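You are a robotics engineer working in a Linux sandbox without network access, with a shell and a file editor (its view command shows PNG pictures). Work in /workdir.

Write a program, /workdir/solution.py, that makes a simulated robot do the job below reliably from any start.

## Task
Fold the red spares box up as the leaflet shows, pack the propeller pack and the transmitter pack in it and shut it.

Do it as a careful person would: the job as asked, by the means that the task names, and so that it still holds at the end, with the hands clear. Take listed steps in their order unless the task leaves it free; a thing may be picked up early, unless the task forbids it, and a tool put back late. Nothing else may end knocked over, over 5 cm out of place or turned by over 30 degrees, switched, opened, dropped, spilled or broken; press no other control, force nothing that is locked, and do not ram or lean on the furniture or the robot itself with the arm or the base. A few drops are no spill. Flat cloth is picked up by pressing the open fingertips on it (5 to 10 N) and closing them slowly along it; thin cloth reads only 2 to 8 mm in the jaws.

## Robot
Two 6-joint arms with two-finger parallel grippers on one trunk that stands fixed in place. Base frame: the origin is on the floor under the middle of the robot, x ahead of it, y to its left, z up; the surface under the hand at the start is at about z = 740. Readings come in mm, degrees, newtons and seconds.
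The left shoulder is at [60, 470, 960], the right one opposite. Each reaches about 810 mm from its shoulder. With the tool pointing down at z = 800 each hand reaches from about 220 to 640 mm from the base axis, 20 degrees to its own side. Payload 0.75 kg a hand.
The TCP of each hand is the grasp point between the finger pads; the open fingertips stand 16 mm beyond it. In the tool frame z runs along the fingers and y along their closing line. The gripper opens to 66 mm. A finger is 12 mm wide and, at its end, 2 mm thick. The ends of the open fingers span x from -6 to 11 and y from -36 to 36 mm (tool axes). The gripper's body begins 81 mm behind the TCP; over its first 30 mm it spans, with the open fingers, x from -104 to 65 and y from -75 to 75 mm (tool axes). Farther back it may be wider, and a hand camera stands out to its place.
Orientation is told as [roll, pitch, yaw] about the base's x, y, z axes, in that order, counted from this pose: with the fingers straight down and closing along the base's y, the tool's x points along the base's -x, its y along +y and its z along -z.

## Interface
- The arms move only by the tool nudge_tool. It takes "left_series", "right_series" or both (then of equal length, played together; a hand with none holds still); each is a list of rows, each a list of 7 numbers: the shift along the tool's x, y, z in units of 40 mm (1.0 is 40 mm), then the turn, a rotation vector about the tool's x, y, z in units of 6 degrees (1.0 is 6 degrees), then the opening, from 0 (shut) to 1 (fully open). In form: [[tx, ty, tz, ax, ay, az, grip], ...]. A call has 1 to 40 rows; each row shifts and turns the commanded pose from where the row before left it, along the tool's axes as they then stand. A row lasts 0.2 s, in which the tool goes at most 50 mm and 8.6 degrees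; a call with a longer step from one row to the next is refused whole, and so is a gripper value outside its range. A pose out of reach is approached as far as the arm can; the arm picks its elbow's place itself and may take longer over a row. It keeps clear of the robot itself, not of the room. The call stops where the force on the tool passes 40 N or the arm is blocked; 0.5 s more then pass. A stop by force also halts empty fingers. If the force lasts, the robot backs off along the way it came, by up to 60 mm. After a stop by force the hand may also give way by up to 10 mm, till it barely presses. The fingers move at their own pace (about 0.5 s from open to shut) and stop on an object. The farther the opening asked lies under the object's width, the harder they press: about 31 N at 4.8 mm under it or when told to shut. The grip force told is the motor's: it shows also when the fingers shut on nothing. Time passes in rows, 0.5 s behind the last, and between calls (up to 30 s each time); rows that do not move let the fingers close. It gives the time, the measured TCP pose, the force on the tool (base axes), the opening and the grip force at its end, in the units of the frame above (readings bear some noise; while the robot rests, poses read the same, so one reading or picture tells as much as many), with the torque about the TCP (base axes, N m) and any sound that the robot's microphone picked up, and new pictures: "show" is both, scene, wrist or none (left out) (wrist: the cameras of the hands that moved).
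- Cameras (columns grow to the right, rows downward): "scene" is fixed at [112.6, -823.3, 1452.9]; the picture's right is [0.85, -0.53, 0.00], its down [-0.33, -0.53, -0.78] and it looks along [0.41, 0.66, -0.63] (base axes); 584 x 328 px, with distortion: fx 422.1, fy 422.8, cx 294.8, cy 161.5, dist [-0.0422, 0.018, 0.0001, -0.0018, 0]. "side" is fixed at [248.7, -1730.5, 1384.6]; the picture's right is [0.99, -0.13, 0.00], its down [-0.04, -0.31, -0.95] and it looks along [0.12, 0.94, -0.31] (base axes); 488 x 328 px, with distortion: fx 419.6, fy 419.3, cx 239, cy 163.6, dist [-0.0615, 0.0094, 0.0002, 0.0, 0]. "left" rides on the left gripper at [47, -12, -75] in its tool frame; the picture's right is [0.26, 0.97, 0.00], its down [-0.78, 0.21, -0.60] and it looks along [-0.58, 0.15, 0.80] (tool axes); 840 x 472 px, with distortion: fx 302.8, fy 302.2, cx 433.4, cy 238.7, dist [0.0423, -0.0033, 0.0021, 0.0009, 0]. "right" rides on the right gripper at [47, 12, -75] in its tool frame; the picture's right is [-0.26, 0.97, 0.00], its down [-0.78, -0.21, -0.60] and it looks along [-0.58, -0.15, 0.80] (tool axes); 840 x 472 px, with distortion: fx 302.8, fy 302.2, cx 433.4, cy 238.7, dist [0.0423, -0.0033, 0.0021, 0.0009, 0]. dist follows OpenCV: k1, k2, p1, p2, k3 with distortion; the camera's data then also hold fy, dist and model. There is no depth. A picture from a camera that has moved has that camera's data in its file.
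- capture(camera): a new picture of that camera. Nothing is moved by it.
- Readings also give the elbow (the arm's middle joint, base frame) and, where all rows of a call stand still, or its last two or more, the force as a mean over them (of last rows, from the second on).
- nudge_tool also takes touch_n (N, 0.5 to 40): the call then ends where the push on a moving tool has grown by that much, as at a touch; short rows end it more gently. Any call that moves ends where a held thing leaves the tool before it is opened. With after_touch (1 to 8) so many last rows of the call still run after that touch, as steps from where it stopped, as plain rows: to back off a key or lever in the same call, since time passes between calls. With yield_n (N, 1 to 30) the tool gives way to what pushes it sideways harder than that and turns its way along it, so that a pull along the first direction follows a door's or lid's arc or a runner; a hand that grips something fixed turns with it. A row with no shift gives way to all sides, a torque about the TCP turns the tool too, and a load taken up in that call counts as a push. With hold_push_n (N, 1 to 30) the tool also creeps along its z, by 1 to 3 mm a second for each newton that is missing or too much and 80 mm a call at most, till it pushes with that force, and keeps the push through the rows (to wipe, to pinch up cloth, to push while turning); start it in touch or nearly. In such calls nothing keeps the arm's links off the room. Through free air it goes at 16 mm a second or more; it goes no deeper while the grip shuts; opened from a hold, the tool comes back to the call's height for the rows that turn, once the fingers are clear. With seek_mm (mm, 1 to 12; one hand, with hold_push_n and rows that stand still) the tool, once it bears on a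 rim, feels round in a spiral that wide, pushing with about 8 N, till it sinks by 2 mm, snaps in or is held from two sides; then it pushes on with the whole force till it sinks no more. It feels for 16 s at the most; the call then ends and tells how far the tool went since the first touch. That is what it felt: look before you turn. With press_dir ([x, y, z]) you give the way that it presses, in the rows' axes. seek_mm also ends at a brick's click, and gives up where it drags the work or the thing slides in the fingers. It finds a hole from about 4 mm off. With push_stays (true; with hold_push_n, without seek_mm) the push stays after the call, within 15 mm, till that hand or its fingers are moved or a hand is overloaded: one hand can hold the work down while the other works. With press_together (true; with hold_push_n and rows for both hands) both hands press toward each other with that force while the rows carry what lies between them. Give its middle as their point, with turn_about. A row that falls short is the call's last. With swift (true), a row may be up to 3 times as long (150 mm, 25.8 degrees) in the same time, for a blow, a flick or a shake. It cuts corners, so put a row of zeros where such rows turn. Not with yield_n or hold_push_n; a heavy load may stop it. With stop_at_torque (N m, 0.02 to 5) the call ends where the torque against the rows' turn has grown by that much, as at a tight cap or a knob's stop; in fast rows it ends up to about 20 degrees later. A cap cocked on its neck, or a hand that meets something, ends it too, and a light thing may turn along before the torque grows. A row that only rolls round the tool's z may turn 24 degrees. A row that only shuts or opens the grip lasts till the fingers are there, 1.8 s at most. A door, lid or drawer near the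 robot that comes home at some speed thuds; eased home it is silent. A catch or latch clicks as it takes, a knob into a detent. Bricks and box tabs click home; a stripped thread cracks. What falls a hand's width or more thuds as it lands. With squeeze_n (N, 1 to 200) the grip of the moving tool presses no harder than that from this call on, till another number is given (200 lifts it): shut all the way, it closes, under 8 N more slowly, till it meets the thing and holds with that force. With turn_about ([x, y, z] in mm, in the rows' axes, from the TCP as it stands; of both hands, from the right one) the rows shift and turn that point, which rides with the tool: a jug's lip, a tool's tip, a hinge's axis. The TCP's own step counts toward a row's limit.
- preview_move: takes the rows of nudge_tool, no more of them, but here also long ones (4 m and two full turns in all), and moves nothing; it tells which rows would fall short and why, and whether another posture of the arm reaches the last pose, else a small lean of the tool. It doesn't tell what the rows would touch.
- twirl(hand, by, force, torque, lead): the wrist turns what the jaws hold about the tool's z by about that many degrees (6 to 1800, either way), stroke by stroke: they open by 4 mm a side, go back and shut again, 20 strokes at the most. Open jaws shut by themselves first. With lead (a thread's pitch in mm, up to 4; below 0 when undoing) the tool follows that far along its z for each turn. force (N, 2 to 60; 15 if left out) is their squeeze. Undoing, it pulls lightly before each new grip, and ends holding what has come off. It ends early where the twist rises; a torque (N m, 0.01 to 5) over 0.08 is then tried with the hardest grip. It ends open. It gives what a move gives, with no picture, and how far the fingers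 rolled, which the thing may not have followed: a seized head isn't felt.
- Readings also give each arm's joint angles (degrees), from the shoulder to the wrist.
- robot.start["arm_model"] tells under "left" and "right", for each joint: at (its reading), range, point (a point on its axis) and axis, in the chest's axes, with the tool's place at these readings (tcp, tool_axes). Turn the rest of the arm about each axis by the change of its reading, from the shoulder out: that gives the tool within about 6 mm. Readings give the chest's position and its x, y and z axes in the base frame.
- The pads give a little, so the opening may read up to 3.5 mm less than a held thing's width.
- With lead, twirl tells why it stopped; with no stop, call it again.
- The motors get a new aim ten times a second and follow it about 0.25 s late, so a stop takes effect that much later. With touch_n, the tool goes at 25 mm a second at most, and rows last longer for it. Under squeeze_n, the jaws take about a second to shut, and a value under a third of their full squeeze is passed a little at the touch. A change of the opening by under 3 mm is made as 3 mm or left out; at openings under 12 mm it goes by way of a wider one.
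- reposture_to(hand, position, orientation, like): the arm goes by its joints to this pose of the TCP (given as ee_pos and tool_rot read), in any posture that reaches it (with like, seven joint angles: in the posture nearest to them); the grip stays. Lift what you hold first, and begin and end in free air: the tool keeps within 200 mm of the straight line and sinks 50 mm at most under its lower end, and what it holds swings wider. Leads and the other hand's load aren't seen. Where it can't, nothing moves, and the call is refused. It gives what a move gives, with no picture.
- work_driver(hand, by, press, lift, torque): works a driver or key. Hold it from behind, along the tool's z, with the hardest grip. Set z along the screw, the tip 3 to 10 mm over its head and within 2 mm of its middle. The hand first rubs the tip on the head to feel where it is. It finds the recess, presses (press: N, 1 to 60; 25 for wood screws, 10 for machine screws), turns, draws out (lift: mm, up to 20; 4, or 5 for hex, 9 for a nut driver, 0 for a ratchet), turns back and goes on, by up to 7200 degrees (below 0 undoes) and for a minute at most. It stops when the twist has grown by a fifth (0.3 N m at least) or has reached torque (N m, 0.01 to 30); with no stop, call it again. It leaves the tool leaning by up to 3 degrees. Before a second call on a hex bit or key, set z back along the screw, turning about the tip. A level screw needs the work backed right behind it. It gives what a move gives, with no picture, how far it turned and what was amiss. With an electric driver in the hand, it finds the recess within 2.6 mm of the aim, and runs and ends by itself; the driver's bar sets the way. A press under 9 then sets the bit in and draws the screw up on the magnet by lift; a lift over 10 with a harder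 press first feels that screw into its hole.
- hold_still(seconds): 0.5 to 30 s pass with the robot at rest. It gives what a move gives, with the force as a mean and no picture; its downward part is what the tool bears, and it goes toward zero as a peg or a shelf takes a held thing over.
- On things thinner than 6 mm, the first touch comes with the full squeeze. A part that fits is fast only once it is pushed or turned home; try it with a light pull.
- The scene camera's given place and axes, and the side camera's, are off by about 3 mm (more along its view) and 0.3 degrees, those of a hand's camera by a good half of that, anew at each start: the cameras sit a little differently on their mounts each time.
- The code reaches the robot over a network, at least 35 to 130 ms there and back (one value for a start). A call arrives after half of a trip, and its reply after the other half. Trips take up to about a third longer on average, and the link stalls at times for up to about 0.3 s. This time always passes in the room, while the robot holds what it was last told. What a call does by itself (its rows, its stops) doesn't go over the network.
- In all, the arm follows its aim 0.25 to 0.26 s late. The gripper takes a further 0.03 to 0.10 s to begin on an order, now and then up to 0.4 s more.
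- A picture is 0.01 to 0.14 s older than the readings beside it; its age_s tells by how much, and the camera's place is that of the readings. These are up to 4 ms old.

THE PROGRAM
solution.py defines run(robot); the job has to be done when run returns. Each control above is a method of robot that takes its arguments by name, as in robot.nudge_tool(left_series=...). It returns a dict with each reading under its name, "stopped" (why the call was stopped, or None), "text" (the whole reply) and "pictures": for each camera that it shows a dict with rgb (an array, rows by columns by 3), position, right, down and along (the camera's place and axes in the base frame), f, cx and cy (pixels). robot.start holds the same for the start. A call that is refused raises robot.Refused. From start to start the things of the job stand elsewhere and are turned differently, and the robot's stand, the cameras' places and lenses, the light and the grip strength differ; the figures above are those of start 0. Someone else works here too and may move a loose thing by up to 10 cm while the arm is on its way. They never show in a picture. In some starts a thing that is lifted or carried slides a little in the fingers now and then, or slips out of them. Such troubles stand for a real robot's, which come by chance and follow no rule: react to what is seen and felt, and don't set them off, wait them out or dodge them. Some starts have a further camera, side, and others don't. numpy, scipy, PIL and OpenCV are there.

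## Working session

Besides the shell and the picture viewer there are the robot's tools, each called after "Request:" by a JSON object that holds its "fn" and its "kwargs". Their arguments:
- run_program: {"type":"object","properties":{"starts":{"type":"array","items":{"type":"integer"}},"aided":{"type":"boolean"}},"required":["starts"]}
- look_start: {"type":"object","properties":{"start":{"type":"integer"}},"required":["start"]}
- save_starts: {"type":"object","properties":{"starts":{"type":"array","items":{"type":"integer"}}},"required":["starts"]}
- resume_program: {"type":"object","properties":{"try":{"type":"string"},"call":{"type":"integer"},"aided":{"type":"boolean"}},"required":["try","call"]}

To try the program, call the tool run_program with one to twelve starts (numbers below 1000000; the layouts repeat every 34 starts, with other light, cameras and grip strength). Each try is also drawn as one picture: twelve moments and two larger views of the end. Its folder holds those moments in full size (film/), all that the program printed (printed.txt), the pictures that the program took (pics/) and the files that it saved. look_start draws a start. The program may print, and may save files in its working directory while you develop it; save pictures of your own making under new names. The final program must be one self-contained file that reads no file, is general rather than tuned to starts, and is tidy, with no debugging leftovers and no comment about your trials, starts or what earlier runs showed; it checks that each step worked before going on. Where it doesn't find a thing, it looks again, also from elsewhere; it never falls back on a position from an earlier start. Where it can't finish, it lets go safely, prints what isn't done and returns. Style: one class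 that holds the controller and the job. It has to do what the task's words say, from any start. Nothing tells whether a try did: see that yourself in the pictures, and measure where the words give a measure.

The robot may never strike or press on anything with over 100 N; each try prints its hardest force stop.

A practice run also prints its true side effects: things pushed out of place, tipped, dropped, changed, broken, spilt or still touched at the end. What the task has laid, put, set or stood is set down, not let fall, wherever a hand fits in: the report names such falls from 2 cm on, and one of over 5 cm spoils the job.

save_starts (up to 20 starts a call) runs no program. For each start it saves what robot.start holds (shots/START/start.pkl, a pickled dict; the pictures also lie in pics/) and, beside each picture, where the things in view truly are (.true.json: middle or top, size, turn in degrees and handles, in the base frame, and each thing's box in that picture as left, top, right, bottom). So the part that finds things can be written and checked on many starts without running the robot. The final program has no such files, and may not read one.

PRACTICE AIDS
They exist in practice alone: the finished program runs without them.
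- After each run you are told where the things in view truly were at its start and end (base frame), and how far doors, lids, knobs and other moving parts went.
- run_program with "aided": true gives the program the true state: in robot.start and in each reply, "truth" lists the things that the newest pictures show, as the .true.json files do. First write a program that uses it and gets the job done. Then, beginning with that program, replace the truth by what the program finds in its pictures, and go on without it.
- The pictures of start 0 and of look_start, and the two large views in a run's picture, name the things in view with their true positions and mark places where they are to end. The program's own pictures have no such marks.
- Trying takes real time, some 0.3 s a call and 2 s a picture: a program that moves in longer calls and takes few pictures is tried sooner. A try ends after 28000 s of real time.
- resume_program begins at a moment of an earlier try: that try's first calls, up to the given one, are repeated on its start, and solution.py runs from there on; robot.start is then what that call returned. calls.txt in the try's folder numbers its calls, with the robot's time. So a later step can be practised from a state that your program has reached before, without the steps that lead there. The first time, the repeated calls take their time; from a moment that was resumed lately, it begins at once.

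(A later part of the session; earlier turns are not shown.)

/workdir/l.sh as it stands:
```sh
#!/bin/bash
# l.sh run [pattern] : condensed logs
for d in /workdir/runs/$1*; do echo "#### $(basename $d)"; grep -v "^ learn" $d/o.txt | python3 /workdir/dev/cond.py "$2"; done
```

```bash
cd /workdir && cat src/c_see.py src/d_carry.py
```

```text
    # ---- seeing ----

    def camera(self, view, errors):
        """Where a view's camera was, given the errors of its arm."""
        p, R = forward(view.hand, view.q + errors[:6])[:2]
        return p + R @ (view.mount[0] + errors[6:9]), R @ turn(errors[9:]) @ view.mount[1]

    def settle(self, views):
        """Puts the views' cameras where the present calibration has them."""
        for view in views:
            view.p, view.R = self.camera(view, self.errors[view.hand])

    def snapshot(self, hand):
        """A picture of a hand's camera, free of distortion, with its pose and its layers.

        Layers: pale (1 for grey, low for red), red, bright (white or blue like a pack), white, and clear
        (the distance in pixels to the nearest one that the robot hides).
        """
        picture, arm = self.call('capture', camera=hand)['pictures'][hand], self.arms[hand]
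        p, R = arm.read
        view = SimpleNamespace(hand=hand, q=arm.q.copy(), focal=vec(picture['f'], picture['fy']),
                               centre=vec(picture['cx'], picture['cy']),
                               mount=((picture['position'] - p) @ R, R.T @ np.column_stack([picture[k] for k in ('right', 'down', 'along')])))
        self.settle([view])
        height, width = picture['rgb'].shape[:2]
        lens = np.array([[view.focal[0], 0, view.centre[0]], [0, view.focal[1], view.centre[1]], [0, 0, 1]])
        maps = cv2.initUndistortRectifyMap(lens, np.asarray(picture['dist'], float), None, lens, (width, height), cv2.CV_32FC1)
        rgb = cv2.GaussianBlur(cv2.remap(np.float32(picture['rgb']), *maps, cv2.INTER_LINEAR), (0, 0), .6)

        rows, columns = np.mgrid[2:height:4, 2:width:4]
        rays, covered = rays_of(view, np.column_stack([columns.ravel(), rows.ravel()])), {}
        for other in HANDS:
            p, R = self.pose(other)
            solids = hand_solids(self.arms[other].gap)[:2 if other == hand else None]
            hit = np.any([np.isfinite(pierce(solid, (view.p - p) @ R, rays @ R)[0]) for solid in solids], axis=0)
            if other != hand:
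                hit |= np.isfinite(pierce(STAND, view.p, rays)[0])
            covered[other == hand] = cv2.resize(np.uint8(hit).reshape(rows.shape), (width, height)) > 0
        framed = (np.abs(maps[0] - width / 2) < width / 2 - 3) & (np.abs(maps[1] - height / 2) < height / 2 - 3)
        framed[[0, -1]] = framed[:, [0, -1]] = False
        least, most = rgb.min(axis=2), rgb.max(axis=2)
        grey = rgb[framed & ~covered[True] & (least > .72 * most) & (most > 45) & (most < 165)]
        table = np.median(grey, axis=0) if len(grey) > 500 else vec(95, 95, 95)
        dark = cv2.morphologyEx(np.uint8(covered[True] & (most < .72 * table.max())), cv2.MORPH_CLOSE, np.ones((31, 31)))
        shown = framed & ~covered[False] & (cv2.dilate(dark, np.ones((7, 7))) == 0)
        view.clear = cv2.distanceTransform(np.uint8(shown), cv2.DIST_L2, 3)

        red, green, blue = np.moveaxis(rgb / np.float32(table), 2, 0)
        view.pale = np.minimum((green + blue + .06) / (2 * red + .06), 1)
        view.red = np.float32((view.pale < .68) & (red > .7))
        view.white = np.float32((np.minimum(red, blue) > 1.7) & (view.pale > .82))
        view.bright = np.zeros_like(view.white)
        patches = np.uint8((view.white > 0) | (blue > 1.35) & (blue > 1.3 * red))
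        cv2.drawContours(view.bright, cv2.findContours(patches, cv2.RETR_EXTERNAL, cv2.CHAIN_APPROX_SIMPLE)[0], -1, 1, cv2.FILLED)
        return view

    def view_from(self, hand, tip, R):
        self.travel(hand, tip, R)
        return self.snapshot(hand)

    def overview(self, hands, across):
        """Pictures of the work area from high above; `across` shifts the viewpoints."""
        return [self.view_from(hand, vec(370 + 1.5 * tilt, across + (190 if hand == LEFT else -290), TABLE + 320), tool_axes(0, 0, tilt))
                for hand in hands for tilt in (-22, -2, 18)]

    def spot_box(self, views, angles, centre, reach, turns):
        """The score and the rough place of the box with these creases, from where the views show red."""
        return register(views, 'red', footprint(STILL, angles), CARD, centre[:2], reach, self.place[2] + turns, 5, 25)

    def find_box(self, widest_turn):
        """Looks for the box all over the table, and gives the pictures."""
        self.go_home()
        for across in 0, -110, 110:
            views = self.overview(HANDS, across)
            score, place = self.spot_box(views, self.angles, vec(400, -100), (250, 550), np.arange(-widest_turn, widest_turn, 4))
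            if score > .3:
                self.place = place
                return views
        raise Setback('the box is nowhere to be seen')

    def learn(self, view):
        """Learns the joint offsets, the camera's seat and the place of the flat blank from one picture of it.

        Gives None if the picture tells too little, else whether it agrees with the earlier ones.
        """
        place = self.spot_box([view], self.angles, self.place, 130, np.arange(-21, 22, 3))[1]
        fit = fit_box([view], place, self.angles, np.zeros(3 + len(CREASES)), (40, 5), (28, 20, 12, 6, 4, 4))
        scatter = np.linalg.inv(fit.certainty) + np.diag(np.square([.5] * 3 + [.12] * 3))
        if fit.agree.sum() < 70 or fit.agree.mean() < .75 or scatter.diagonal()[3:].max() > 9:
            return None
        weigh, trust = (np.linalg.cholesky(np.linalg.inv(covariance)).T for covariance in (scatter, self.doubt))
        known = np.concatenate([self.errors[LEFT], self.errors[RIGHT], self.place])

        def misfit(x):
            p, R = self.camera(view, x[:12] if view.hand == LEFT else x[12:24])
            Q = about(2, place[2] - x[26])
            error = np.r_[Q @ (p - vec(*x[24:26], 0)) + vec(*place[:2], 0) - view.p, turn_of(Q @ R @ view.R.T)]
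            return np.r_[weigh @ error, trust @ (x - known)]

        solution = least_squares(misfit, known)
        if solution.cost > 25:
            return False
        self.errors, self.place = {LEFT: solution.x[:12], RIGHT: solution.x[12:24]}, solution.x[24:]
        self.doubt = np.linalg.inv(solution.jac.T @ solution.jac)
        return True

    def calibrate(self, count):
        """Looks at the flat blank in some postures of the work, since the arms' readings are some degrees off.

        A closing picture from the first arm shows that the blank has not been moved meanwhile.
        """
        before, self.doubt = self.errors, np.diag(np.square(([2.5] * 6 + [1.5] * 3 + [.2] * 3) * 2 + [100] * 3))
        for hand, other, wanted in (LEFT, RIGHT, count), (RIGHT, LEFT, count), (LEFT, RIGHT, 1):
            self.stand_by(other)
            s, verdicts = SIGN[hand], []
            for lift, (x, y, z, facing, lean, tilt) in product((0, 70), CALIBRATION_POSTURES):
                middle = self.world(0, 70, 0)
                tip = vec(max(middle[0] + x, 310), middle[1] - s * y, TABLE + z + lift)
                verdict = self.learn(self.view_from(hand, tip, tool_axes(s * facing, s * lean, tilt)))
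                verdicts += [] if verdict is None else [verdict]
                if sum(verdicts) == wanted or verdicts[-2:] == [False, False]:
                    break
            if sum(verdicts) < min(wanted, 3) or verdicts[-2:] == [False, False]:
                self.errors = before
                raise Setback(f'the {hand} camera does not show the blank as expected')

    def survey(self):
        """Finds the blank, the packs and the leaflet, and calibrates both arms."""
        views = self.find_box(180)
        self.calibrate(3)
        self.settle(views)
        for name in PACKS:
            self.spot_pack(name, views)
        self.map_obstacles(views)

    def map_obstacles(self, views):
        """Notes what is white on the far part of the table, packs aside: the foot of the leaflet's stand."""
        corner, cell = vec(470, -700), 4
        white = from_above(views, 'white', corner, (90, 260), cell, 0)[0] > .45
        rows, columns = np.nonzero(cv2.morphologyEx(np.uint8(white), cv2.MORPH_OPEN, np.ones((2, 2))))
        self.obstacles = corner + cell * np.column_stack([columns, rows])
        for name, place in self.packs.items():
            offsets = np.abs(placed(self.obstacles - place[:2], vec(0, 0, -place[2])))
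            self.obstacles = self.obstacles[(offsets > np.array(PACKS[name]) / 2 + 25).any(axis=1)]

    def room(self, y, width):
        """Up to which x the table is free, within `width` of y."""
        return self.obstacles[np.abs(self.obstacles[:, 1] - y) < width, 0].min(initial=750)

    def spot_pack(self, name, views, near=None, floor=0.0):
        """Finds a pack that lies flat on a floor, anywhere or near a point; False if the views don't show it."""
        shape, top = [rectangle(PACKS[name])], floor + PACK_HEIGHT
        centre, reach = (vec(450, 0), (300, 450)) if near is None else (near, 130)
        score, place = register(views, 'bright', shape, top, centre, reach, np.arange(0, 180, 6), 3, 9)
        score, place = register(views, 'bright', shape, top, place[:2], 8, place[2] + np.arange(-6, 7), 1, 7)
        if score > .68:
            self.packs[name] = place
        return score > .68

    def refine(self, views, place, angles, unsure):
        """Fits the box to pictures from a guess of its place and creases, trying out the `unsure` creases' ranges."""
        self.settle(views)
        give = [6 if name in unsure else 1.2 for name in CREASES]
        fit = fit_box(views, place, angles, [12, 12, 4] + give, (.3, .05), (28, 16, 8))
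        for _ in range(2):
            before = {**self.angles, **{name: fit.angles[name] for name in unsure}}
            angles = dict(before)
            for name, (low, high) in unsure.items():
                angles[name] = likeliest_angle(views, fit.place, angles, name, np.arange(low, high + 1, 3.0))
            fit = fit_box(views, fit.place, angles, [6, 6, 2] + give, (.8, .08), (8, 4, 4))
            if all(abs(angles[name] - before[name]) < 8 for name in unsure):
                break
        fit.merit = fit.agree.sum() / max(len(fit.agree), 60)
        return fit

    def guesses(self, views, unsure):
        """Places and creases that the box may have, the likeliest first."""
        others = [{name: low + share * (high - low) for name, (low, high) in unsure.items()} for share in (.5, .05, .85)]
        for change in [{}] + others * bool(unsure):
            angles = {**self.angles, **change}
            yield self.place, angles
            self.settle(views)
            yield self.spot_box(views, angles, self.place, 130, np.arange(-48, 49, 3))[1], angles

    def track(self, views, unsure):
        """Updates the box's place from pictures, and the creases in `unsure` within their ranges; False if none fits."""
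        fits = []
        for place, angles in self.guesses(views, unsure):
            fits.append(self.refine(views, place, angles, unsure))
            if fits[-1].merit > .8:
                break
        best = max(fits, key=lambda fit: fit.merit)
        if best.merit < .68:
            return False
        self.place = best.place
        self.angles.update({name: float(np.clip(best.angles[name], *unsure[name])) for name in unsure})
        return True

    def look(self, hand, unsure, *viewpoints):
        """Tracks the box with the fingers pointing at (X, Y) as (facing, lean, tilt), from farther off if need be."""
        for distance in 190, 270:
            views, frame = [], about(2, 180)
            for x, y, *attitude in viewpoints:
                R, target = tool_axes(*attitude, frame=frame), vec(*self.place[:2], TABLE) + frame @ vec(x, y, 0)
                views.append(self.view_from(hand, target - distance * R[:, 2], R))
            if self.track(views, unsure):
                return
        self.rise(*HANDS, height=200)
        self.find_box(88)
        raise Setback('the box is not where or as it should be')

    # ---- moving the box ----

    def press(self, hand, point, R, force, gap):
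        """Sets the fingertips on the card at a point and presses it onto the table."""
        self.approach(hand, 80, point + 12 * UP, R, TIP + vec(5, 0, 0), gap)
        self.go(hand, dict(tip=point + 2 * UP), dict(push=-force * UP), step=5)

    def hold(self, hand, y, lean=35, force=19, gap=50):
        """Holds the box down on its middle line."""
        self.press(hand, self.world(0, y, 0), self.attitude(-90 * SIGN[hand], -lean * SIGN[hand]), force, gap)

    def withdraw(self, hand, y=200):
        """Lifts a hand off the box and takes it back toward its own end."""
        s = SIGN[hand]
        self.rise(hand)
        self.travel(hand, vec(self.place[0], self.place[1] - s * y, TABLE + 140), tool_axes(90 * s, 20 * s))

    def furthest(self, y, heading):
        """The largest x at which the box, so placed, stays clear of the leaflet's stand."""
        return min(self.room(b, 60) - a for a, b in np.vstack(footprint(vec(0, y, heading), self.angles))) - 15

    def slide(self, target):
        """Slides the blank with the right hand's fingertips."""
        shift = vec(*(target - self.place[:2]), 0)
        shift *= 1 + min(.08, 5 / np.linalg.norm(shift))
        self.press(RIGHT, self.world(0, 18, 0), tool_axes(90, 20), 10, OPEN)
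        self.go(RIGHT, dict(push=4 * unit(shift) - 10 * UP), dict(tip=self.goal(RIGHT)['tip'] + shift), dict(push=-10 * UP), step=10)
        self.place = vec(*target, self.place[2])
        self.rise(RIGHT)

    def haul(self, target, angle):
        """Slides and turns the half-folded box, holding it by one of its sides."""
        def grip(place, z, side, lean):
            return dict(tip=vec(*placed((86.5 * side, -10), place), TABLE + z), R=tool_axes(-90, -lean, 0, about(2, place[2])))

        def awkwardness(way):
            grips = [grip(place, 33, *way) for place in (self.place, goal)]
            return .1 * way[1] + sum(np.linalg.norm(shortfall(RIGHT, **g)) + max(260 - g['tip'][0], 0) for g in grips)

        goal = vec(*target, self.place[2] + angle)
        way = min(product((1, -1), (8, 16, 24)), key=awkwardness)
        self.approach(RIGHT, 50, gap=44, **grip(self.place, 65, *way))
        self.go(RIGHT, grip(self.place, 33, *way), dict(gap=0), {}, {}, step=12)
        if self.arms[RIGHT].gap > .8:
            self.go(RIGHT, grip(self.place, 36, *way), grip(goal, 36, *way), grip(goal, 33, *way), step=10, twist=3)
            self.place = goal
        self.go(RIGHT, dict(gap=30), {})
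        self.rise(RIGHT)

    def swing(self, angle):
        """Turns the box with a fingertip of each hand, drawing it back where it would meet the leaflet."""
        path = [self.place]
        for heading in self.place[2] + np.linspace(0, angle, 9)[1:]:
            path.append(vec(min(path[-1][0], self.furthest(self.place[1], heading + angle / 8)), self.place[1], heading))
        frames, tracks = panel_frames(self.place, self.angles), {}
        for name in 'base', 'inner wall', 'lid', *[name for name in PANELS if 'ear' in name]:
            middle = PANELS[name].outline.mean(axis=0)
            if frames[name][0][2, 2] > cos(6):
                tracks[name] = np.array([vec(*placed(middle, place), TABLE) for place in path])
        self.withdraw(RIGHT, 260)
        plans = {}
        for hand in HANDS:
            s = SIGN[hand]
            track = min(tracks.values(), key=lambda track: (s * track[:, 1]).max() + 10 * max(280 - track[:, 0].min(), 0))
            leans = [tool_axes(90 * s, lean * s) for lean in (15, 28, 40)]
            self.press(hand, track[0], min(leans, key=lambda R: sum(np.linalg.norm(shortfall(hand, p, R)) for p in track)), 10, 0)
            plans[hand] = [dict(tip=b + 2 * UP, push=3 * unit(b - a + 1e-6) - 10 * UP) for a, b in zip(track, track[1:])]
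            plans[hand].append(dict(push=-10 * UP))
        self.move(plans, step=8)
        self.place = path[-1]
        self.rise(*HANDS)
        self.withdraw(LEFT, 310)

    def carry(self, x, y):
        """Brings the box to a place, with its lid to the right."""
        self.rise(*HANDS)
        self.travel(LEFT, vec(370, max(y, self.place[1]) + 270, TABLE + 150), tool_axes(-90, -15))
        for _ in range(12):
            self.look(RIGHT, {}, (0, 95, -90, -12, 0))
            angle = (405 - self.place[2]) % 360 - 225
            straight = abs(angle) < 5
            target = vec(min(x if straight else np.clip(self.place[0], 360, 440), self.furthest(y, self.place[2])), y)
            far = (np.abs(target - self.place[:2]) > ((8, 12) if straight else 50)).any()
            if straight and not far:
                self.station, self.arrival = (x, y), self.place
                return
            if self.angles['front wall'] + self.angles['inner wall'] > 6:
                self.haul(vec(min(x, self.furthest(y, 180)), y), np.clip(angle, -45, 45))
            elif far:
                self.slide(target)
            else:
                self.swing(np.clip(angle, -45, 45))
        raise Setback('the box does not follow the hands')

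    def bring(self, x, y):
        """Carries the box to a step's place, unless an earlier go at the step has done so."""
        if self.station != (x, y):
            self.carry(x, y)

    def review(self, hand, unsure, *viewpoints):
        """Looks at the creases being worked, and brings the box back if it has left the place it was carried to."""
        self.look(hand, unsure, *viewpoints)
        if (np.abs(self.place - self.arrival) > (25, 20, 8)).any():
            self.carry(*self.station)
            self.withdraw(RIGHT, 260)
            self.look(hand, unsure, *viewpoints)

    def working_x(self, side, y):
        """Where the box leaves the hand room at its near or far edge, between the trunk and the leaflet."""
        foot = self.room(y, 200)
        return min(385, foot - 170) if side == 'far' else float(np.clip(foot - 165, 396, 440))
```

```bash
cd /workdir && cat src/e_folds.py
```

```text
    # ---- folding ----

    def crease(self, name, along):
        """For a panel of the flat part: its outward direction, its width, and its points (out from the crease, up)."""
        panel = PANELS[name]
        foot = self.world(*(panel.hinge * (1, 1, 0) + along * np.abs(panel.out[[1, 0, 2]])))
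        out = self.axes() @ panel.out
        return out, ((panel.outline - panel.hinge[:2]) @ panel.out[:2]).max(), lambda r, z: foot + r * out + z * UP

    def across(self, hand, name, lean, tilt):
        """Tool axes with the fingers closing across a crease, tilted toward the panel's free edge."""
        x, y, _ = PANELS[name].out
        return self.attitude(-90 * SIGN[hand], -lean * SIGN[hand], tilt * x) if x else self.attitude(180, tilt * y)

    def pinch(self, hand, name, along, again, top=28):
        """Starts a flat panel: one finger pins the card behind the crease, the other bears on the edge and tips it up."""
        arm, (out, width, point) = self.arms[hand], self.crease(name, along)
        tilted = partial(self.across, hand, name, 0)
        outer, inner = (partial(finger, tilted(0), way) for way in (out, -out))
        squeeze, weight = (19, 27) if again else (14, 25)

        def distance():
            return (self.tip(hand) - point(0, 0)) @ out

        def tip_up(tilt, more=0.0, **options):
            self.go(hand, dict(R=tilted(tilt), push=arm.push - more * UP), twist=3, rest=False, **options)

        self.approach(hand, 80, point(width + 6, 8), tilted(-5), outer(OPEN))
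        self.go(hand, dict(tip=point(width + 6, -3)), dict(push=-2 * UP), step=4, rest=False)
        arm.level = arm.level - np.clip(self.local(self.tip(hand))[2], -4, 4) * UP
        for inward in 3, 8, 12:
            self.go(hand, dict(tip=point(width - inward, 0)), step=3, rest=False)
            if distance() < width - 1.5:
                break
        self.go(hand, dict(tip=point(distance() - 1, 0), R=tilted(-1.7), push=-20 * UP), step=3)
        edge = distance()
        self.go(hand, dict(tip=point(edge, 0), at=outer(OPEN - 2), gap=width + 1), squeeze_n=10)
        self.go(hand, dict(tip=point(edge - arm.gap, CARD), at=inner(arm.gap), R=tilted(-.7), push=arm.push - 3 * out),
                dict(R=tilted(2)), twist=3, rest=False)
        tip_up(3, np.clip(weight - arm.force[2], -6, 6))
        tip_up(4, np.clip(weight - arm.force[2], -6, 6), squeeze_n=squeeze)
        tip_up(14)
        for tilt in np.linspace(14, top, 3)[1:]:
            tip_up(tilt, np.clip(22 - np.linalg.norm(arm.force), -10, 0))
        arm.at, arm.grip = inner(arm.gap), arm.gap
        pinned = self.goal(hand)['tip']
        self.go(hand, dict(push=-2 * UP), dict(gap=OPEN, at=inner(OPEN), push=STILL), {}, {},
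                dict(tip=pinned + 12 * UP + 3 * out), dict(tip=point(width + 8, 45), at=outer(OPEN), R=tilted(0)),
                dict(tip=point(width + 8, 100)))
        self.angles[name] = 12

    def sweep(self, name, along, top, back, stiffness, press=0, tilt=-6, held=19):
        """The right hand's outer finger takes a raised panel round to `top`, and lets it return to `back`.

        With `press` it bears on the panel there for a while, which sets the crease. The left hand holds the box.
        """
        out, width, point = self.crease(name, along)
        R, start = self.across(RIGHT, name, 22, tilt), self.angles[name]

        def at_angle(angle, load=1.0):
            radial, forward_ = out * cos(angle) + UP * sin(angle), angle + np.interp(angle, [120, 150, 180], [0, 15, 0])
            radius = width - 1 - 3 * ramp(angle, start, start + 15) - 6 * ramp(angle, 70, 100)
            tip = point(0, CARD / 2) + radius * radial + CARD / 2 * (out * sin(angle) - UP * cos(angle))
            tip[2] = max(tip[2] - 12 * (1 - ramp(angle, 70, 100)), TABLE + 3)
            force = stiffness * ramp(angle, start - 10, 135) + ((press - stiffness) * ramp(angle, 135, top) if press else 0)
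            gap = 60 - 30 * ramp(angle, 40, 90)
            return dict(tip=tip, R=R, gap=gap, at=finger(R, out, gap), push=load * force * (UP * cos(forward_) - out * sin(forward_)))

        def follow(waypoints):
            self.move({RIGHT: waypoints, LEFT: [dict(push=-held * UP - w['push'] * (1, 1, 0)) for w in waypoints]}, step=8)

        first = at_angle(start, 0)
        self.approach(RIGHT, 70, first['tip'] + (9 + 14 * ramp(start, 20, 60)) * out, R, first['at'], first['gap'])
        follow([at_angle(angle) for angle in np.linspace(start, top, int((top - start) / 7) + 2)])
        if press:
            last = at_angle(top)
            for _ in range(3):
                short = (self.tip(RIGHT) - last['tip'])[2]
                if short < 1.5:
                    break
                last['push'] = last['push'] - .6 * min(short, 5) * UP
                follow([last])
            self.call('hold_still', seconds=6)
        last = at_angle(back, 0)
        follow([at_angle(angle, .4 * (angle > 130)) for angle in np.linspace(top, back, 8)[1:]]
               + [dict(last, tip=last['tip'] + 8 * out + 45 * UP)])
        self.angles[name] = top * (.59 if press else .48)

    def fold_side(self, side):
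        """Creases a side until it stands by itself."""
        name, s, top = side + ' side', 1 if side == 'near' else -1, 152
        unsure = {name: (-3, 120), side + ' front ear': (-60, 15), side + ' back ear': (-60, 15)}
        self.bring(self.working_x(side, -130), -80)
        for attempt in range(9):
            self.review(RIGHT, unsure, (-10 * s, 95, -90, -12, 0), (95 * s, 70, -90, -20, -5 * s))
            angle = self.angles[name]
            if angle >= 85:
                return
            if angle < 9:
                self.pinch(RIGHT, name, 50, attempt > 0)
                continue
            self.withdraw(RIGHT, 110)
            self.hold(LEFT, -55)
            if angle < 40:
                self.sweep(name, 48, 105, 60, 4.5)
            else:
                self.sweep(name, 48, top, 88, 4.5, press=12)
                self.angles.update({f'{side} {end} ear': -24 for end in ('front', 'back')})
                top = min(top + 4, 160)
            self.withdraw(LEFT)
        raise Setback(f'the {name} does not stay up')

    def bend_ear(self, hand, side, name, top):
        """Grips an ear and swings it in, well past square, so that it stays square."""
        sx, sy = 1 if side == 'near' else -1, SIGN[hand]

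        def at_angle(angle, x=86.5):
            return dict(tip=self.world(sx * (x - 46 * sin(angle)), sy * (78.2 + 46 * cos(angle)), 33),
                        R=self.attitude(sx * sy * (90 + max(angle, -12))))

        start = float(np.clip(self.angles[name], -25, 90))
        self.approach(hand, 70, gap=60, **at_angle(start, 86.5 + 45 / np.tan(np.radians(np.clip(self.angles[side + ' side'], 60, 100)))))
        self.go(hand, dict(gap=0), {}, {}, at_angle(start))
        if self.arms[hand].gap > .8:
            self.go(hand, *map(at_angle, np.linspace(start, top, int((top - start) / 7) + 2)), step=10, twist=7)
            self.call('hold_still', seconds=6)
            self.go(hand, *map(at_angle, np.linspace(top, 87 + 2 * sy, 9)), twist=7, rest=False)
            self.angles[name] = 86
        self.go(hand, dict(gap=24), {}, dict(tip=self.goal(hand)['tip'] + 70 * UP))

    def fold_ears(self, hand):
        """Folds in the two ears at a hand's end of the box, while the other hand holds it."""
        end, other, s = ('front', RIGHT, -1) if hand == LEFT else ('back', LEFT, 1)
        names = {side: f'{side} {end} ear' for side in ('far', 'near')}
        tops = dict.fromkeys(names, 154 + 2 * s)
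        unsure = dict.fromkeys(names.values(), (-60, 120))
        self.bring(370, -20 * s)
        self.withdraw(other)
        for _ in range(4):
            self.review(hand, unsure, *[(x, 80 * s, -90 * s, -12 * s, 0) for x in (-45, 45)])
            open_sides = [side for side, name in names.items() if self.angles[name] < 82]
            if not open_sides:
                self.withdraw(hand)
                return
            self.withdraw(hand)
            if self.angles['front wall'] > 75:
                self.hold_rim()
            else:
                self.hold(other, -122 * s, lean=36, force=14)
            for side in open_sides:
                self.bend_ear(hand, side, names[side], tops[side])
                tops[side] = min(tops[side] + 4, 162)
            self.withdraw(other)
        raise Setback(f'the {end} ears do not stay in')

    def mend_ears(self):
        """Folds the back ears in again if the work since has pushed them out, for they would jam the back wall."""
        unsure = dict.fromkeys(('far back ear', 'near back ear'), (40, 110))
        self.look(RIGHT, unsure, (-45, 80, -90, -12, 0), (45, 80, -90, -12, 0))
        if min(self.angles[name] for name in unsure) < 81:
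            self.fold_ears(RIGHT)
        self.bring(380, 70)

    def roll_over(self, path):
        """Takes the left hand's inner finger along (Y from the front crease, Z, lean, gap, push along Y, push up)."""
        waypoints = []
        for y, z, lean, gap, forth, up in path:
            R = self.attitude(180, lean)
            waypoints.append(dict(tip=self.world(0, y - 81.5, z), R=R, gap=gap, at=finger(R, self.axes()[:, 1], gap),
                                  push=self.axes() @ vec(0, forth, up)))
        self.go(LEFT, *waypoints, step=7, twist=3, rest=False)

    def crease_front(self):
        """A finger under the inner wall's edge swings the front wall up square and lets it return to a slant."""
        self.approach(LEFT, 60, self.world(0, -199, 4), self.attitude(180, 42), gap=0)
        self.roll_over([(-106, 3, 42, 0, 0, 0), (-98, 17, 43, 0, 0, 0)]
                       + [(*arc(99, angle), lean, 0, forth, up) for angle, lean, forth, up in
                          ((20, 44, 0, 1), (32, 45, 1, 2), (45, 45, 2, 2), (58, 45, 2, 1), (71, 42, 3, 0), (84, 38, 3, 0), (97, 34, 3, 0))])
        self.call('hold_still', seconds=3)
        self.roll_over([(*arc(99, angle), lean, 0, 0, 0) for angle, lean in ((80, 38), (60, 45), (40, 48))] + [(-110, 70, 45, 0, 0, 0)])
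        self.angles.update({'front wall': 43, 'wall top': 1, 'inner wall': 17})

    def bend_front(self, creased):
        """Raises the slanting front wall and bends the wall's top over by bearing close to its crease.

        Once that is `creased`, the fingers straddle the walls instead.
        """
        if creased:
            self.approach(LEFT, 60, self.world(0, -175, 50), self.attitude(180, 45), gap=34)
            self.roll_over([(-50, 52, 45, 34, 0, 0), (-12, 58, 45, 32, 1, 0), (5, 60, 45, 32, 2, 0), (20, 56, 42, 34, 2, -2),
                            (21, 47, 25, 38, 0, -7)])
        else:
            self.approach(LEFT, 60, self.world(0, -185, 36), self.attitude(180, 50), gap=0)
            self.roll_over([(*arc(80, 30), 52, 0, 0, 0), (*arc(68.5, 32), 55, 0, 0, 0), (*arc(68.5, 45), 53, 0, 1, 1),
                            (*arc(68.5, 58), 50, 10, 2, 1), (*arc(68.5, 70), 46, 25, 3, 1), (*arc(68.5, 82), 42, 38, 4, 0),
                            (1, 70, 39, 42, 6, -1)])
            for waypoint in (7, 69, 36, 44, 12, -6), (14, 65, 32, 44, 12, -11), (19, 57, 26, 44, 6, -12), (20, 47, 18, 44, -1, -9):
                self.roll_over([waypoint])

    def clamp_front(self):
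        """Takes the inner wall down, squeezes it against the front wall and leans it until its tabs click home."""
        arm, upright = self.arms[LEFT], self.attitude(180)
        self.roll_over([(22, 44, 14, 32, 0, -8), (24, 30, 6, 28, 0, -8), (26, 16, 2, 29, 0, -6), (27, 6, 1, 29, 0, -3)])
        self.roll_over([(21, 6, 1, 23, -1, -1), (13, 6, 1, 15, -1, 0), (5, 6, 1, 0, 0, 0)])
        self.set_gap(LEFT, 0, squeeze_n=200)
        for slack in 4, 6, 8:                                   # tabs that catch on the floor come free with some slack
            if 11.5 < arm.gap < 24:
                self.set_gap(LEFT, arm.gap + slack, 3)
                self.set_gap(LEFT, 0)
        for lean in -4, -9, -14:
            if arm.gap < 24 and not self.locked():
                self.go(LEFT, dict(R=self.attitude(180, lean)), twist=2)
        self.go(LEFT, dict(gap=arm.gap + 9), {}, dict(tip=self.world(0, -76, 20), R=upright),
                dict(gap=OPEN, at=finger(upright, self.axes()[:, 1], 20)))
        self.rise(LEFT)
        self.angles.update(LOCKED_FRONT if self.locked() else SPRUNG_FRONT)

    def locked(self):
        """Whether both tabs of the inner wall have been heard to click home."""
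        return self.heard.count('click') >= 2

    def fold_front(self):
        """Folds the front wall up, and the wall's top and the inner wall over the ears, until both tabs have clicked."""
        unsure, presses = {'front wall': (-3, 100), 'wall top': (-3, 100), 'inner wall': (-3, 115)}, 0
        self.bring(335, -62)
        for attempt in range(12):
            self.withdraw(RIGHT)
            y = -130 if self.angles['front wall'] < 35 else -70
            self.review(LEFT, unsure, (0, y, 90, 12, 0), (30, y + 20, 180, 15 - (y + 130) * .4, -20))
            wall, over = self.angles['front wall'], self.angles['wall top'] + self.angles['inner wall']
            if wall > 75 and over > 150:
                self.angles.update(LOCKED_FRONT)
                if self.locked() or presses == 2:
                    return
                presses += 1
                self.press(LEFT, self.world(0, -81, 54), self.attitude(90, 3), 17 + 5 * presses, OPEN)
                self.rise(LEFT)
            elif wall + over < 7:
                self.pinch(LEFT, 'inner wall', 0, attempt > 0, top=34)
            else:
                self.withdraw(LEFT)
                self.hold(RIGHT, 38, lean=24, force=16, gap=8)
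                self.crease_front() if wall < 28 else self.bend_front(over > 70)
                self.go(RIGHT, dict(push=STILL), dict(tip=self.world(0, 50, 70)), dict(tip=self.world(0, 170, 120)))
                self.rise(LEFT, height=150) if wall < 28 else self.clamp_front()
        raise Setback('the front wall does not lock')

    def fold_wing(self, side):
        """Creases a wing of the lid until it stands square by itself."""
        name, s, top = side + ' wing', 1 if side == 'near' else -1, 156
        self.bring(min(self.working_x(side, -170), 410), 60 + 10 * s)
        for attempt in range(9):
            self.review(RIGHT, {name: (-3, 120)}, (0, 260, -90, -8, 0), (95 * s, 240, -90, -18, -5 * s))
            angle = self.angles[name]
            if angle >= 89:
                return
            if angle < 9:
                self.pinch(RIGHT, name, 228, attempt > 0)
                continue
            self.withdraw(RIGHT, 300)
            self.hold(LEFT, 146, force=16)
            if angle < 40:
                self.sweep(name, 243, 105, 60, 5)
            else:
                self.sweep(name, 243, top, 90, 5, press=6)
                top = min(top + 4, 164)
            self.withdraw(LEFT, 60)
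        raise Setback(f'the {name} does not stay up')

    def fold_flap(self):
        """Creases the flap only so far that it will spring against the front wall and keep the lid shut."""
        self.bring(380, 70)
        for attempt in range(7):
            self.review(RIGHT, {'flap': (-3, 90)}, (0, 290, -90, -8, 0), (30, 270, 180, -5, -20))
            if self.angles['flap'] >= 42:
                return
            if self.angles['flap'] < 9:
                self.pinch(RIGHT, 'flap', 0, attempt > 0)
                continue
            self.withdraw(RIGHT, 320)
            self.hold(LEFT, 146, force=16)
            self.sweep('flap', 0, 105, 60, 5, tilt=-20)
            self.withdraw(LEFT, 60)
        raise Setback('the flap does not stay up')
```

```bash
cd /workdir && cat src/f_lid.py src/g_packs.py src/h_job.py
```

```text
    # ---- the back wall and the lid ----

    def on_lid(self, wall, lid, r, depth=2.0, x=0.0):
        """The point r along the lid and `depth` out from its middle plane, for angles of the back wall and the lid."""
        both = wall + lid
        return self.world(x, 81.5 + 51 * cos(wall) + r * cos(both) + depth * sin(both),
                          CARD / 2 + 51 * sin(wall) + r * sin(both) - depth * cos(both))

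    def hold_rim(self):
        """The left hand holds the box down by its front wall, with the thin fingertips across the creases, not in them."""
        self.press(LEFT, self.world(0, -76, 54), self.attitude(90, 55), 16, 20)

    def leave_rim(self):
        """Takes the left hand off the front wall and out from under the lid."""
        self.go(LEFT, dict(push=STILL), dict(tip=self.world(0, -79, 63)), dict(tip=self.world(0, -115, 70)),
                dict(tip=self.world(0, -145, 130), R=self.attitude(90, 35)), step=12)

    def lift_lid(self):
        """Lifts the lid off the table by its near wing, so that a finger can get under it."""
        def at_share(share):
            return dict(tip=self.on_lid(60 * share, 12 * share, 83, -18, 80), R=self.attitude(-90, 40 * share - 15))

        self.approach(RIGHT, 80, gap=40, **at_share(0))
        self.set_gap(RIGHT, 0, squeeze_n=15)
        if self.arms[RIGHT].gap > .8:
            self.go(RIGHT, *map(at_share, (.25, .5, .75, 1)), step=10, twist=4)
            self.call('hold_still', seconds=4)
            self.go(RIGHT, at_share(.8), at_share(.6), rest=False)
            self.angles['back wall'] = 21
        self.go(RIGHT, dict(gap=30), {}, {}, dict(tip=self.goal(RIGHT)['tip'] + self.axes() @ vec(0, -10, 70)), squeeze_n=200)

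    def raise_lid(self, gap):
        """The right hand gets under the lid, or behind it if it stands, and pushes until the back wall is square."""
        wall, lid, back = self.angles['back wall'], self.angles['lid'], self.axes()[:, 1]
        self.travel(RIGHT, self.world(0, 350, 230), self.attitude(180, -35), gap=0)
        if wall + lid < 70:
            under = self.axes() @ vec(0, -cos(59), -sin(59)) * 40
            path = [dict(tip=self.on_lid(wall + (50 - wall) * t, lid + (4 - lid) * t, 153) + under, R=self.attitude(180, -55))
                    for t in np.linspace(0, 1, 4)]
            path += [dict(tip=self.on_lid(65, 8, 110)), self.behind_lid(80, 10, 80, -55, gap / 3)]
        else:
            path = [self.behind_lid(wall, lid, 70, -55, gap / 3)]
        first = path[0]
        self.go(RIGHT, dict(first, tip=first['tip'] + 45 * back + 15 * UP), dict(tip=first['tip'] + 22 * back), free=True)
        self.go(RIGHT, *path, self.behind_lid(90, max(lid, 15), 61, -54, gap), step=10)

    def behind_lid(self, wall, lid, r, lean, gap=OPEN):
        """The waypoint at which the right hand's upper finger bears on the outside of the lid."""
        R = self.attitude(180, lean)
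        return dict(tip=self.on_lid(wall, lid, r), R=R, gap=gap, at=finger(R, -self.axes()[:, 1], gap))

    def look_at_lid(self):
        """Gives the angles of the back wall and the lid."""
        self.withdraw(RIGHT, 340)
        self.look(LEFT, {'back wall': (-3, 96), 'lid': (-6, 99)}, (0, 0, 90, 25, 0), (40, 40, 180, 20, -25))
        return self.angles['back wall'], self.angles['lid']

    def fold_back(self):
        """Creases the back wall; it springs back to a slant, which leaves the box open for the packs."""
        for _ in range(6):
            wall, lid = self.look_at_lid()
            if wall >= 33:
                return
            self.hold_rim()
            if wall + lid < 13:
                self.lift_lid()
            else:
                self.raise_lid(0)
                self.call('hold_still', seconds=6)
                self.go(RIGHT, dict(tip=self.on_lid(70, 10, 90)), dict(tip=self.on_lid(50, 4, 120)), dict(tip=self.world(0, 300, 150)), step=10)
                self.angles.update({'back wall': 42, 'lid': 0})
            self.leave_rim()
        raise Setback('the back wall does not stay up')

    def round_corner(self, ajar, flap, reach, depth=CARD / 2, force=0.0):
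        """Waypoints at which the left hand spans the lid's front corner, one finger on the lid and one on the flap.

        The lid is `ajar` degrees from shut, the flap is bent by `flap`, and the finger is `reach` down the flap.
        """
        slope, back = flap - ajar, self.axes()[:, 1]
        upper = self.on_lid(90, 90 - ajar, 128)
        lower = self.on_lid(90, 90 - ajar, 153.1, 0) + self.axes() @ vec(0, -reach * cos(slope) - depth * sin(slope),
                                                                         -reach * sin(slope) + depth * cos(slope))
        span = (upper - lower) @ self.axes()
        R, gap = self.attitude(180, np.degrees(np.arctan2(span[2], span[1]))), min(np.linalg.norm(span), OPEN)
        return {LEFT: [dict(tip=upper, R=R, gap=gap, at=finger(R, back, gap), push=force * back)], RIGHT: [dict(push=-force * back)]}

    def bring_lid_over(self):
        """Brings the lid over, bends the flap in behind the front wall and presses the lid down."""
        self.hold_rim()
        self.raise_lid(OPEN)
        self.go(RIGHT, *[self.behind_lid(90, lid, 60, lean) for lid, lean in ((30, -50), (45, -45), (55, -40), (62, -35))
                         if lid >= min(self.angles['lid'], 62)], step=8)
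        self.leave_rim()
        self.go(LEFT, dict(tip=self.world(0, -110, 175), R=self.attitude(180, 15), gap=OPEN), *self.round_corner(42, 55, 40, 8)[LEFT], step=12)
        for stage in ((30, 55, 38, 6), (24, 56, 34), (24, 75, 32, 1.4, 1), (24, 95, 32, 1.4, 1.7), (23, 115, 32, 1.4, 2.5),
                      (14, 110, 28, 1.4, 2.5), (13, 85, 24), (12, 50, 24)):
            self.move(self.round_corner(*stage), step=5)
        R = self.attitude(180, 10)
        for ajar, force in (12, 0), (5, 0), (-.5, 2):
            self.go(LEFT, dict(tip=self.on_lid(90, 90 - ajar, 130), R=R, gap=OPEN, at=finger(R, self.axes()[:, 1], OPEN), push=-force * UP), step=6)
        self.call('hold_still', seconds=6)
        self.go(RIGHT, dict(tip=self.goal(RIGHT)['tip'] + self.axes() @ vec(0, 15, 40)), dict(tip=self.world(0, 150, 150)), step=10)
        self.go(LEFT, dict(tip=self.world(0, -50, 110), push=STILL), step=10)
        self.angles.update({'back wall': 90, 'lid': 91, 'flap': 88})

    def shut(self):
        """Shuts the lid until it stays shut with the hands off."""
        for _ in range(4):
            wall, lid = self.look_at_lid()
            if wall > 82 and wall + lid > 175:
                return
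            self.bring_lid_over()
        raise Setback('the lid does not stay shut')

    # ---- the packs ----

    def outline(self, name, place=None):
        """Points round the edge of a pack."""
        corners = placed(rectangle(PACKS[name]), self.packs[name] if place is None else place)
        return np.vstack([np.linspace(a, b, 12) for a, b in zip(corners, np.roll(corners, 1, axis=0))])

    def along_pack(self, tip, heading, like=0.0):
        """Upright tool axes along a heading, the way round that leaves the left wrist's last joint nearest to `like`."""
        def awkwardness(R):
            roll = inverse(LEFT, tip - R @ TIP, R)[5]
            return abs(roll - like) + 999 * (abs(roll) > 160)

        return min((tool_axes(heading + half) for half in (0, 180)), key=awkwardness)

    def in_box(self, point):
        return (np.abs(self.local(vec(*point[:2], 0))[:2]) < (85, 78)).all()

    def find_pack(self, name):
        """Looks at a pack closely, and all over the table if it is not where it was."""
        for across in 0, -110, 110:
            if name in self.packs:
                spot = vec(*self.packs[name][:2], TABLE)
                attitudes = tool_axes(-90, -8), self.along_pack(spot, self.packs[name][2])
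                views = [self.view_from(LEFT, spot - 190 * R[:, 2] + 15 * R[:, 0], R) for R in attitudes]
                if self.spot_pack(name, views, spot[:2], CARD * self.in_box(spot)):
                    return
                del self.packs[name]
            self.spot_pack(name, self.overview([LEFT], across))
        raise Setback(f'the {name} is nowhere to be seen')

    def drag_pack(self, name):
        """Draws a pack toward the left shoulder with the fingertips."""
        spot = vec(*self.packs[name][:2], TABLE + PACK_HEIGHT)
        out = (spot - shoulder(LEFT)) * (1, 1, 0)
        shift = -unit(out) * max(np.linalg.norm(out) - 520, 60)
        frame = about(2, np.degrees(np.arctan2(out[1], out[0])))
        R = min((tool_axes(0, 0, tilt, frame) for tilt in (15, 25, 35, 42, 48)), key=lambda R: np.linalg.norm(shortfall(LEFT, spot, R)))
        self.press(LEFT, spot, R, 5, 20)
        self.go(LEFT, dict(push=2 * unit(shift) - 5 * UP), dict(tip=self.goal(LEFT)['tip'] + shift, R=tool_axes(0, 0, 10, frame)),
                dict(push=-5 * UP), step=10, twist=3)
        self.packs[name] = self.packs[name] + shift
        self.rise(LEFT)

    def take_pack(self, name):
        """Grips a pack across its middle, drawing it within reach first if need be; gives the tool's axes."""
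        for _ in range(6):
            self.find_pack(name)
            spot = vec(*self.packs[name][:2], TABLE + 5)
            R = self.along_pack(spot, self.packs[name][2])
            if shortfall(LEFT, spot, R).any() or spot[0] > self.room(spot[1], 100) - 70:
                self.drag_pack(name)
                continue
            self.approach(LEFT, 70, spot + 28 * UP, R)
            self.go(LEFT, dict(tip=spot), step=8)
            self.set_gap(LEFT, 0, 7, squeeze_n=20)
            if abs(self.arms[LEFT].gap - PACKS[name][1] + 1) < 5:
                return R
            self.set_gap(LEFT, OPEN, squeeze_n=200)
            self.rise(LEFT)
        raise Setback(f'the {name} cannot be gripped')

    def move_pack(self, name, place, height):
        """Takes a pack, carries it at a height and sets it down at a place; if that goes wrong it puts the pack back."""
        R = self.take_pack(name)
        origin, spot = self.goal(LEFT)['tip'], vec(*place[:2], TABLE + 5 + CARD * self.in_box(place))
        try:
            self.go(LEFT, dict(tip=origin + height * UP), step=12)
            self.travel(LEFT, spot + height * UP, self.along_pack(spot, place[2], self.arms[LEFT].aim[5]), 0, 20)
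            self.go(LEFT, dict(tip=spot + 8 * UP), step=10)
            self.go(LEFT, dict(tip=spot - UP), step=3)
        except Setback:
            if self.arms[LEFT].gap > PACKS[name][1] - 6:
                self.rise(LEFT, height=130)
                self.jump(LEFT, origin + 125 * UP, R)
                self.go(LEFT, dict(tip=origin), step=10)
            raise
        self.packs[name] = place
        self.set_gap(LEFT, PACKS[name][1] + 9, squeeze_n=200)
        self.rise(LEFT)

    def clear_table(self):
        """Lays the packs to the left of where the folding goes on."""
        self.stand_by(RIGHT)
        for _ in range(6):
            astray = [name for name in PACKS if name not in self.packs or self.outline(name)[:, 1].min() < 245]
            if not astray:
                return
            for name in PACKS.keys() - self.packs.keys():
                self.find_pack(name)
            name = min(astray, key=lambda name: np.linalg.norm(self.packs[name][:2] - shoulder(LEFT)[:2]))
            others = self.outline(next(other for other in PACKS if other != name))

            def merit(place):
                gap = np.linalg.norm(self.outline(name, place)[:, None] - others, axis=2).min()
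                return min(gap, 45) + .1 * abs(place[0] - 445) - .03 * abs(place[0] - self.packs[name][0])

            self.move_pack(name, max((vec(x, 290, 0) for x in np.linspace(305, 565, 14)
                                      if abs(x - 435) <= 132 - PACKS[name][0] / 2), key=merit), 26)
            self.find_pack(name)
        raise Setback('the packs stay in the way')

    def pack(self, name, y):
        """Lays a pack in the box, across it at y."""
        for _ in range(6):
            self.look_at_lid()
            self.find_pack(name)
            if all(self.in_box(point) for point in self.outline(name)):
                return
            spot = self.world(0, y, 0)
            if shortfall(LEFT, spot, DOWN_POSE).any() or spot[0] < 320:
                self.withdraw(LEFT, 310)
                self.haul(vec(*self.station), np.clip(wrap(180 - self.place[2]), -45, 45))
            else:
                self.move_pack(name, vec(*spot[:2], self.place[2]), 68)
        raise Setback(f'the {name} does not lie in the box')

    # ---- the job ----

    def go_home(self):
        for hand in HANDS:
            self.jump(hand, vec(340, -SIGN[hand] * 270, TABLE + 300), tool_axes(0))

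    def let_go(self):
        """Opens the fingers and takes both hands straight up, then apart."""
        for action in ([partial(self.set_gap, hand, OPEN, squeeze_n=200) for hand in HANDS]
                       + [partial(self.rise, hand, height=200) for hand in HANDS] + [self.go_home]):
            try:
                action()
            except Setback as setback:
                print(f'While letting go: {setback}')

    def prepare(self):
        """Lays the blank where both hands reach it, and calibrates the arms there."""
        self.carry(self.working_x('far', -130), -80)
        self.calibrate(8)

    def steps(self):
        """The job in the leaflet's order."""
        return [('find the blank', self.survey),
                ('lay the packs aside', self.clear_table),
                ('bring the blank within reach', self.prepare),
                ('fold the far side', partial(self.fold_side, 'far')),
                ('fold the near side', partial(self.fold_side, 'near')),
                ('fold the back ears', partial(self.fold_ears, RIGHT)),
                ('fold the front ears', partial(self.fold_ears, LEFT)),
                ('fold and lock the front wall', self.fold_front),
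                ('fold the far wing', partial(self.fold_wing, 'far')),
                ('fold the near wing', partial(self.fold_wing, 'near')),
                ('fold the flap', self.fold_flap),
                ('check the back ears', self.mend_ears),
                ('fold the back wall', self.fold_back),
                ('pack the propeller pack', partial(self.pack, 'propeller pack', -24)),
                ('pack the transmitter pack', partial(self.pack, 'transmitter pack', 36)),
                ('shut the lid', self.shut)]

    def persist(self, text, step):
        """Does a step, letting go and beginning it again after a setback; False if it keeps failing."""
        for _ in range(4):
            try:
                step()
                return True
            except (Setback, ValueError, ArithmeticError) as setback:
                print(f'Setback in "{text}": {setback}')
                self.let_go()
        return False

    def run(self):
        steps = self.steps()
        for done, (text, step) in enumerate(steps):
            if not self.persist(text, step):
                print('Not done: ' + ', '.join(text for text, _ in steps[done:]) + '.')
                return
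        self.let_go()
        print('The box is folded, packed and shut.')


def run(robot):
    BoxPacker(robot).run()
```

```bash
cd /workdir && ./l.sh 075_start15 | cut -c1-220 | head -90
```

```text
#### 075_start15
0@34 p | t
1@81 p | p | t | t | t
2@160 . | . | . | .
3@250 . | p0.7 | fs9 | p0.5 | fs16 | . | . | fs16 | fs54 | fs90 ffe-27 fbe-27
4@551 . | . | . | . | ! 282 right hand out of reac row 2 (row 2: the arm would meet the robots body; short by 3.0 mm and 0.0 degrees) | p-3.5 | . | p-7.5 | . | p-11.5 | . | p-15.5 | . | p-18.6 | . | p-21.2 | . | . | . | 
5@595 . | . | nbe-8 fbe-27 | nbe90 fbe89
6@646 . | . | . | nfe-8 ffe-26 | nfe84 ffe86
7@990 . | . | . | . | p0.6 | iw6 | ! 702 Fl -5.  13.4 30.5 tip_up go2 go | p0.5 | iw=6/11 | p0.2 | iw=11/17 | . | . | iw=12/17 | iw18 | iw=10/18 | iw18 | . | . | iw=10/18 | iw=11/18 | fw4 iw=10/18 | Setback in "fold and 
8@1142 wt=79/88 iw=100/92 | . | . | p-9.2 | wt=79/87 iw=100/92 | p-5.2 | . | p-1.2 | . | . | . | . | p0.4 | wt=79/87 iw=100/92 fwi7 | p0.4 | wt=79/87 iw=100/92 fwi16 | wt=79/87 iw=100/92 fwi53 | wt=79/87 iw=100/92 fwi98
9@1245 wt=79/87 iw=100/92 | . | . | p0.8 | . | p1.0 | . | p0.7 | wt=79/87 iw=100/92 nw12 | wt=79/87 iw=100/92 nw42 | wt=79/87 iw=100/92 nw97
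10@1294 wt=79/87 iw=100/92 | . | . | p0.3 | wt=79/87 iw=100/92 flap14 | wt=79/87 iw=100/92 flap49
11@1298 wt=79/87 iw=100/92 nbe89 fbe89
12@1336 wt=79/87 iw=100/92 | wt=79/87 iw=100/92 bw21 nw=96/90 | wt=79/87 iw=100/92 bw41 nw=96/90
13@1370 wt=79/87 iw=100/92 bw41 nw=96/90 | p | p | . | p
14@1404 wt=79/87 iw=100/92 bw41 nw=96/90 | t | t | . | t
15@1439 wt=79/87 iw=100/92 bw=36/41 nw=96/90 | wt=79/87 iw=100/92 bw88 lid=99/93 nw=96/90
```

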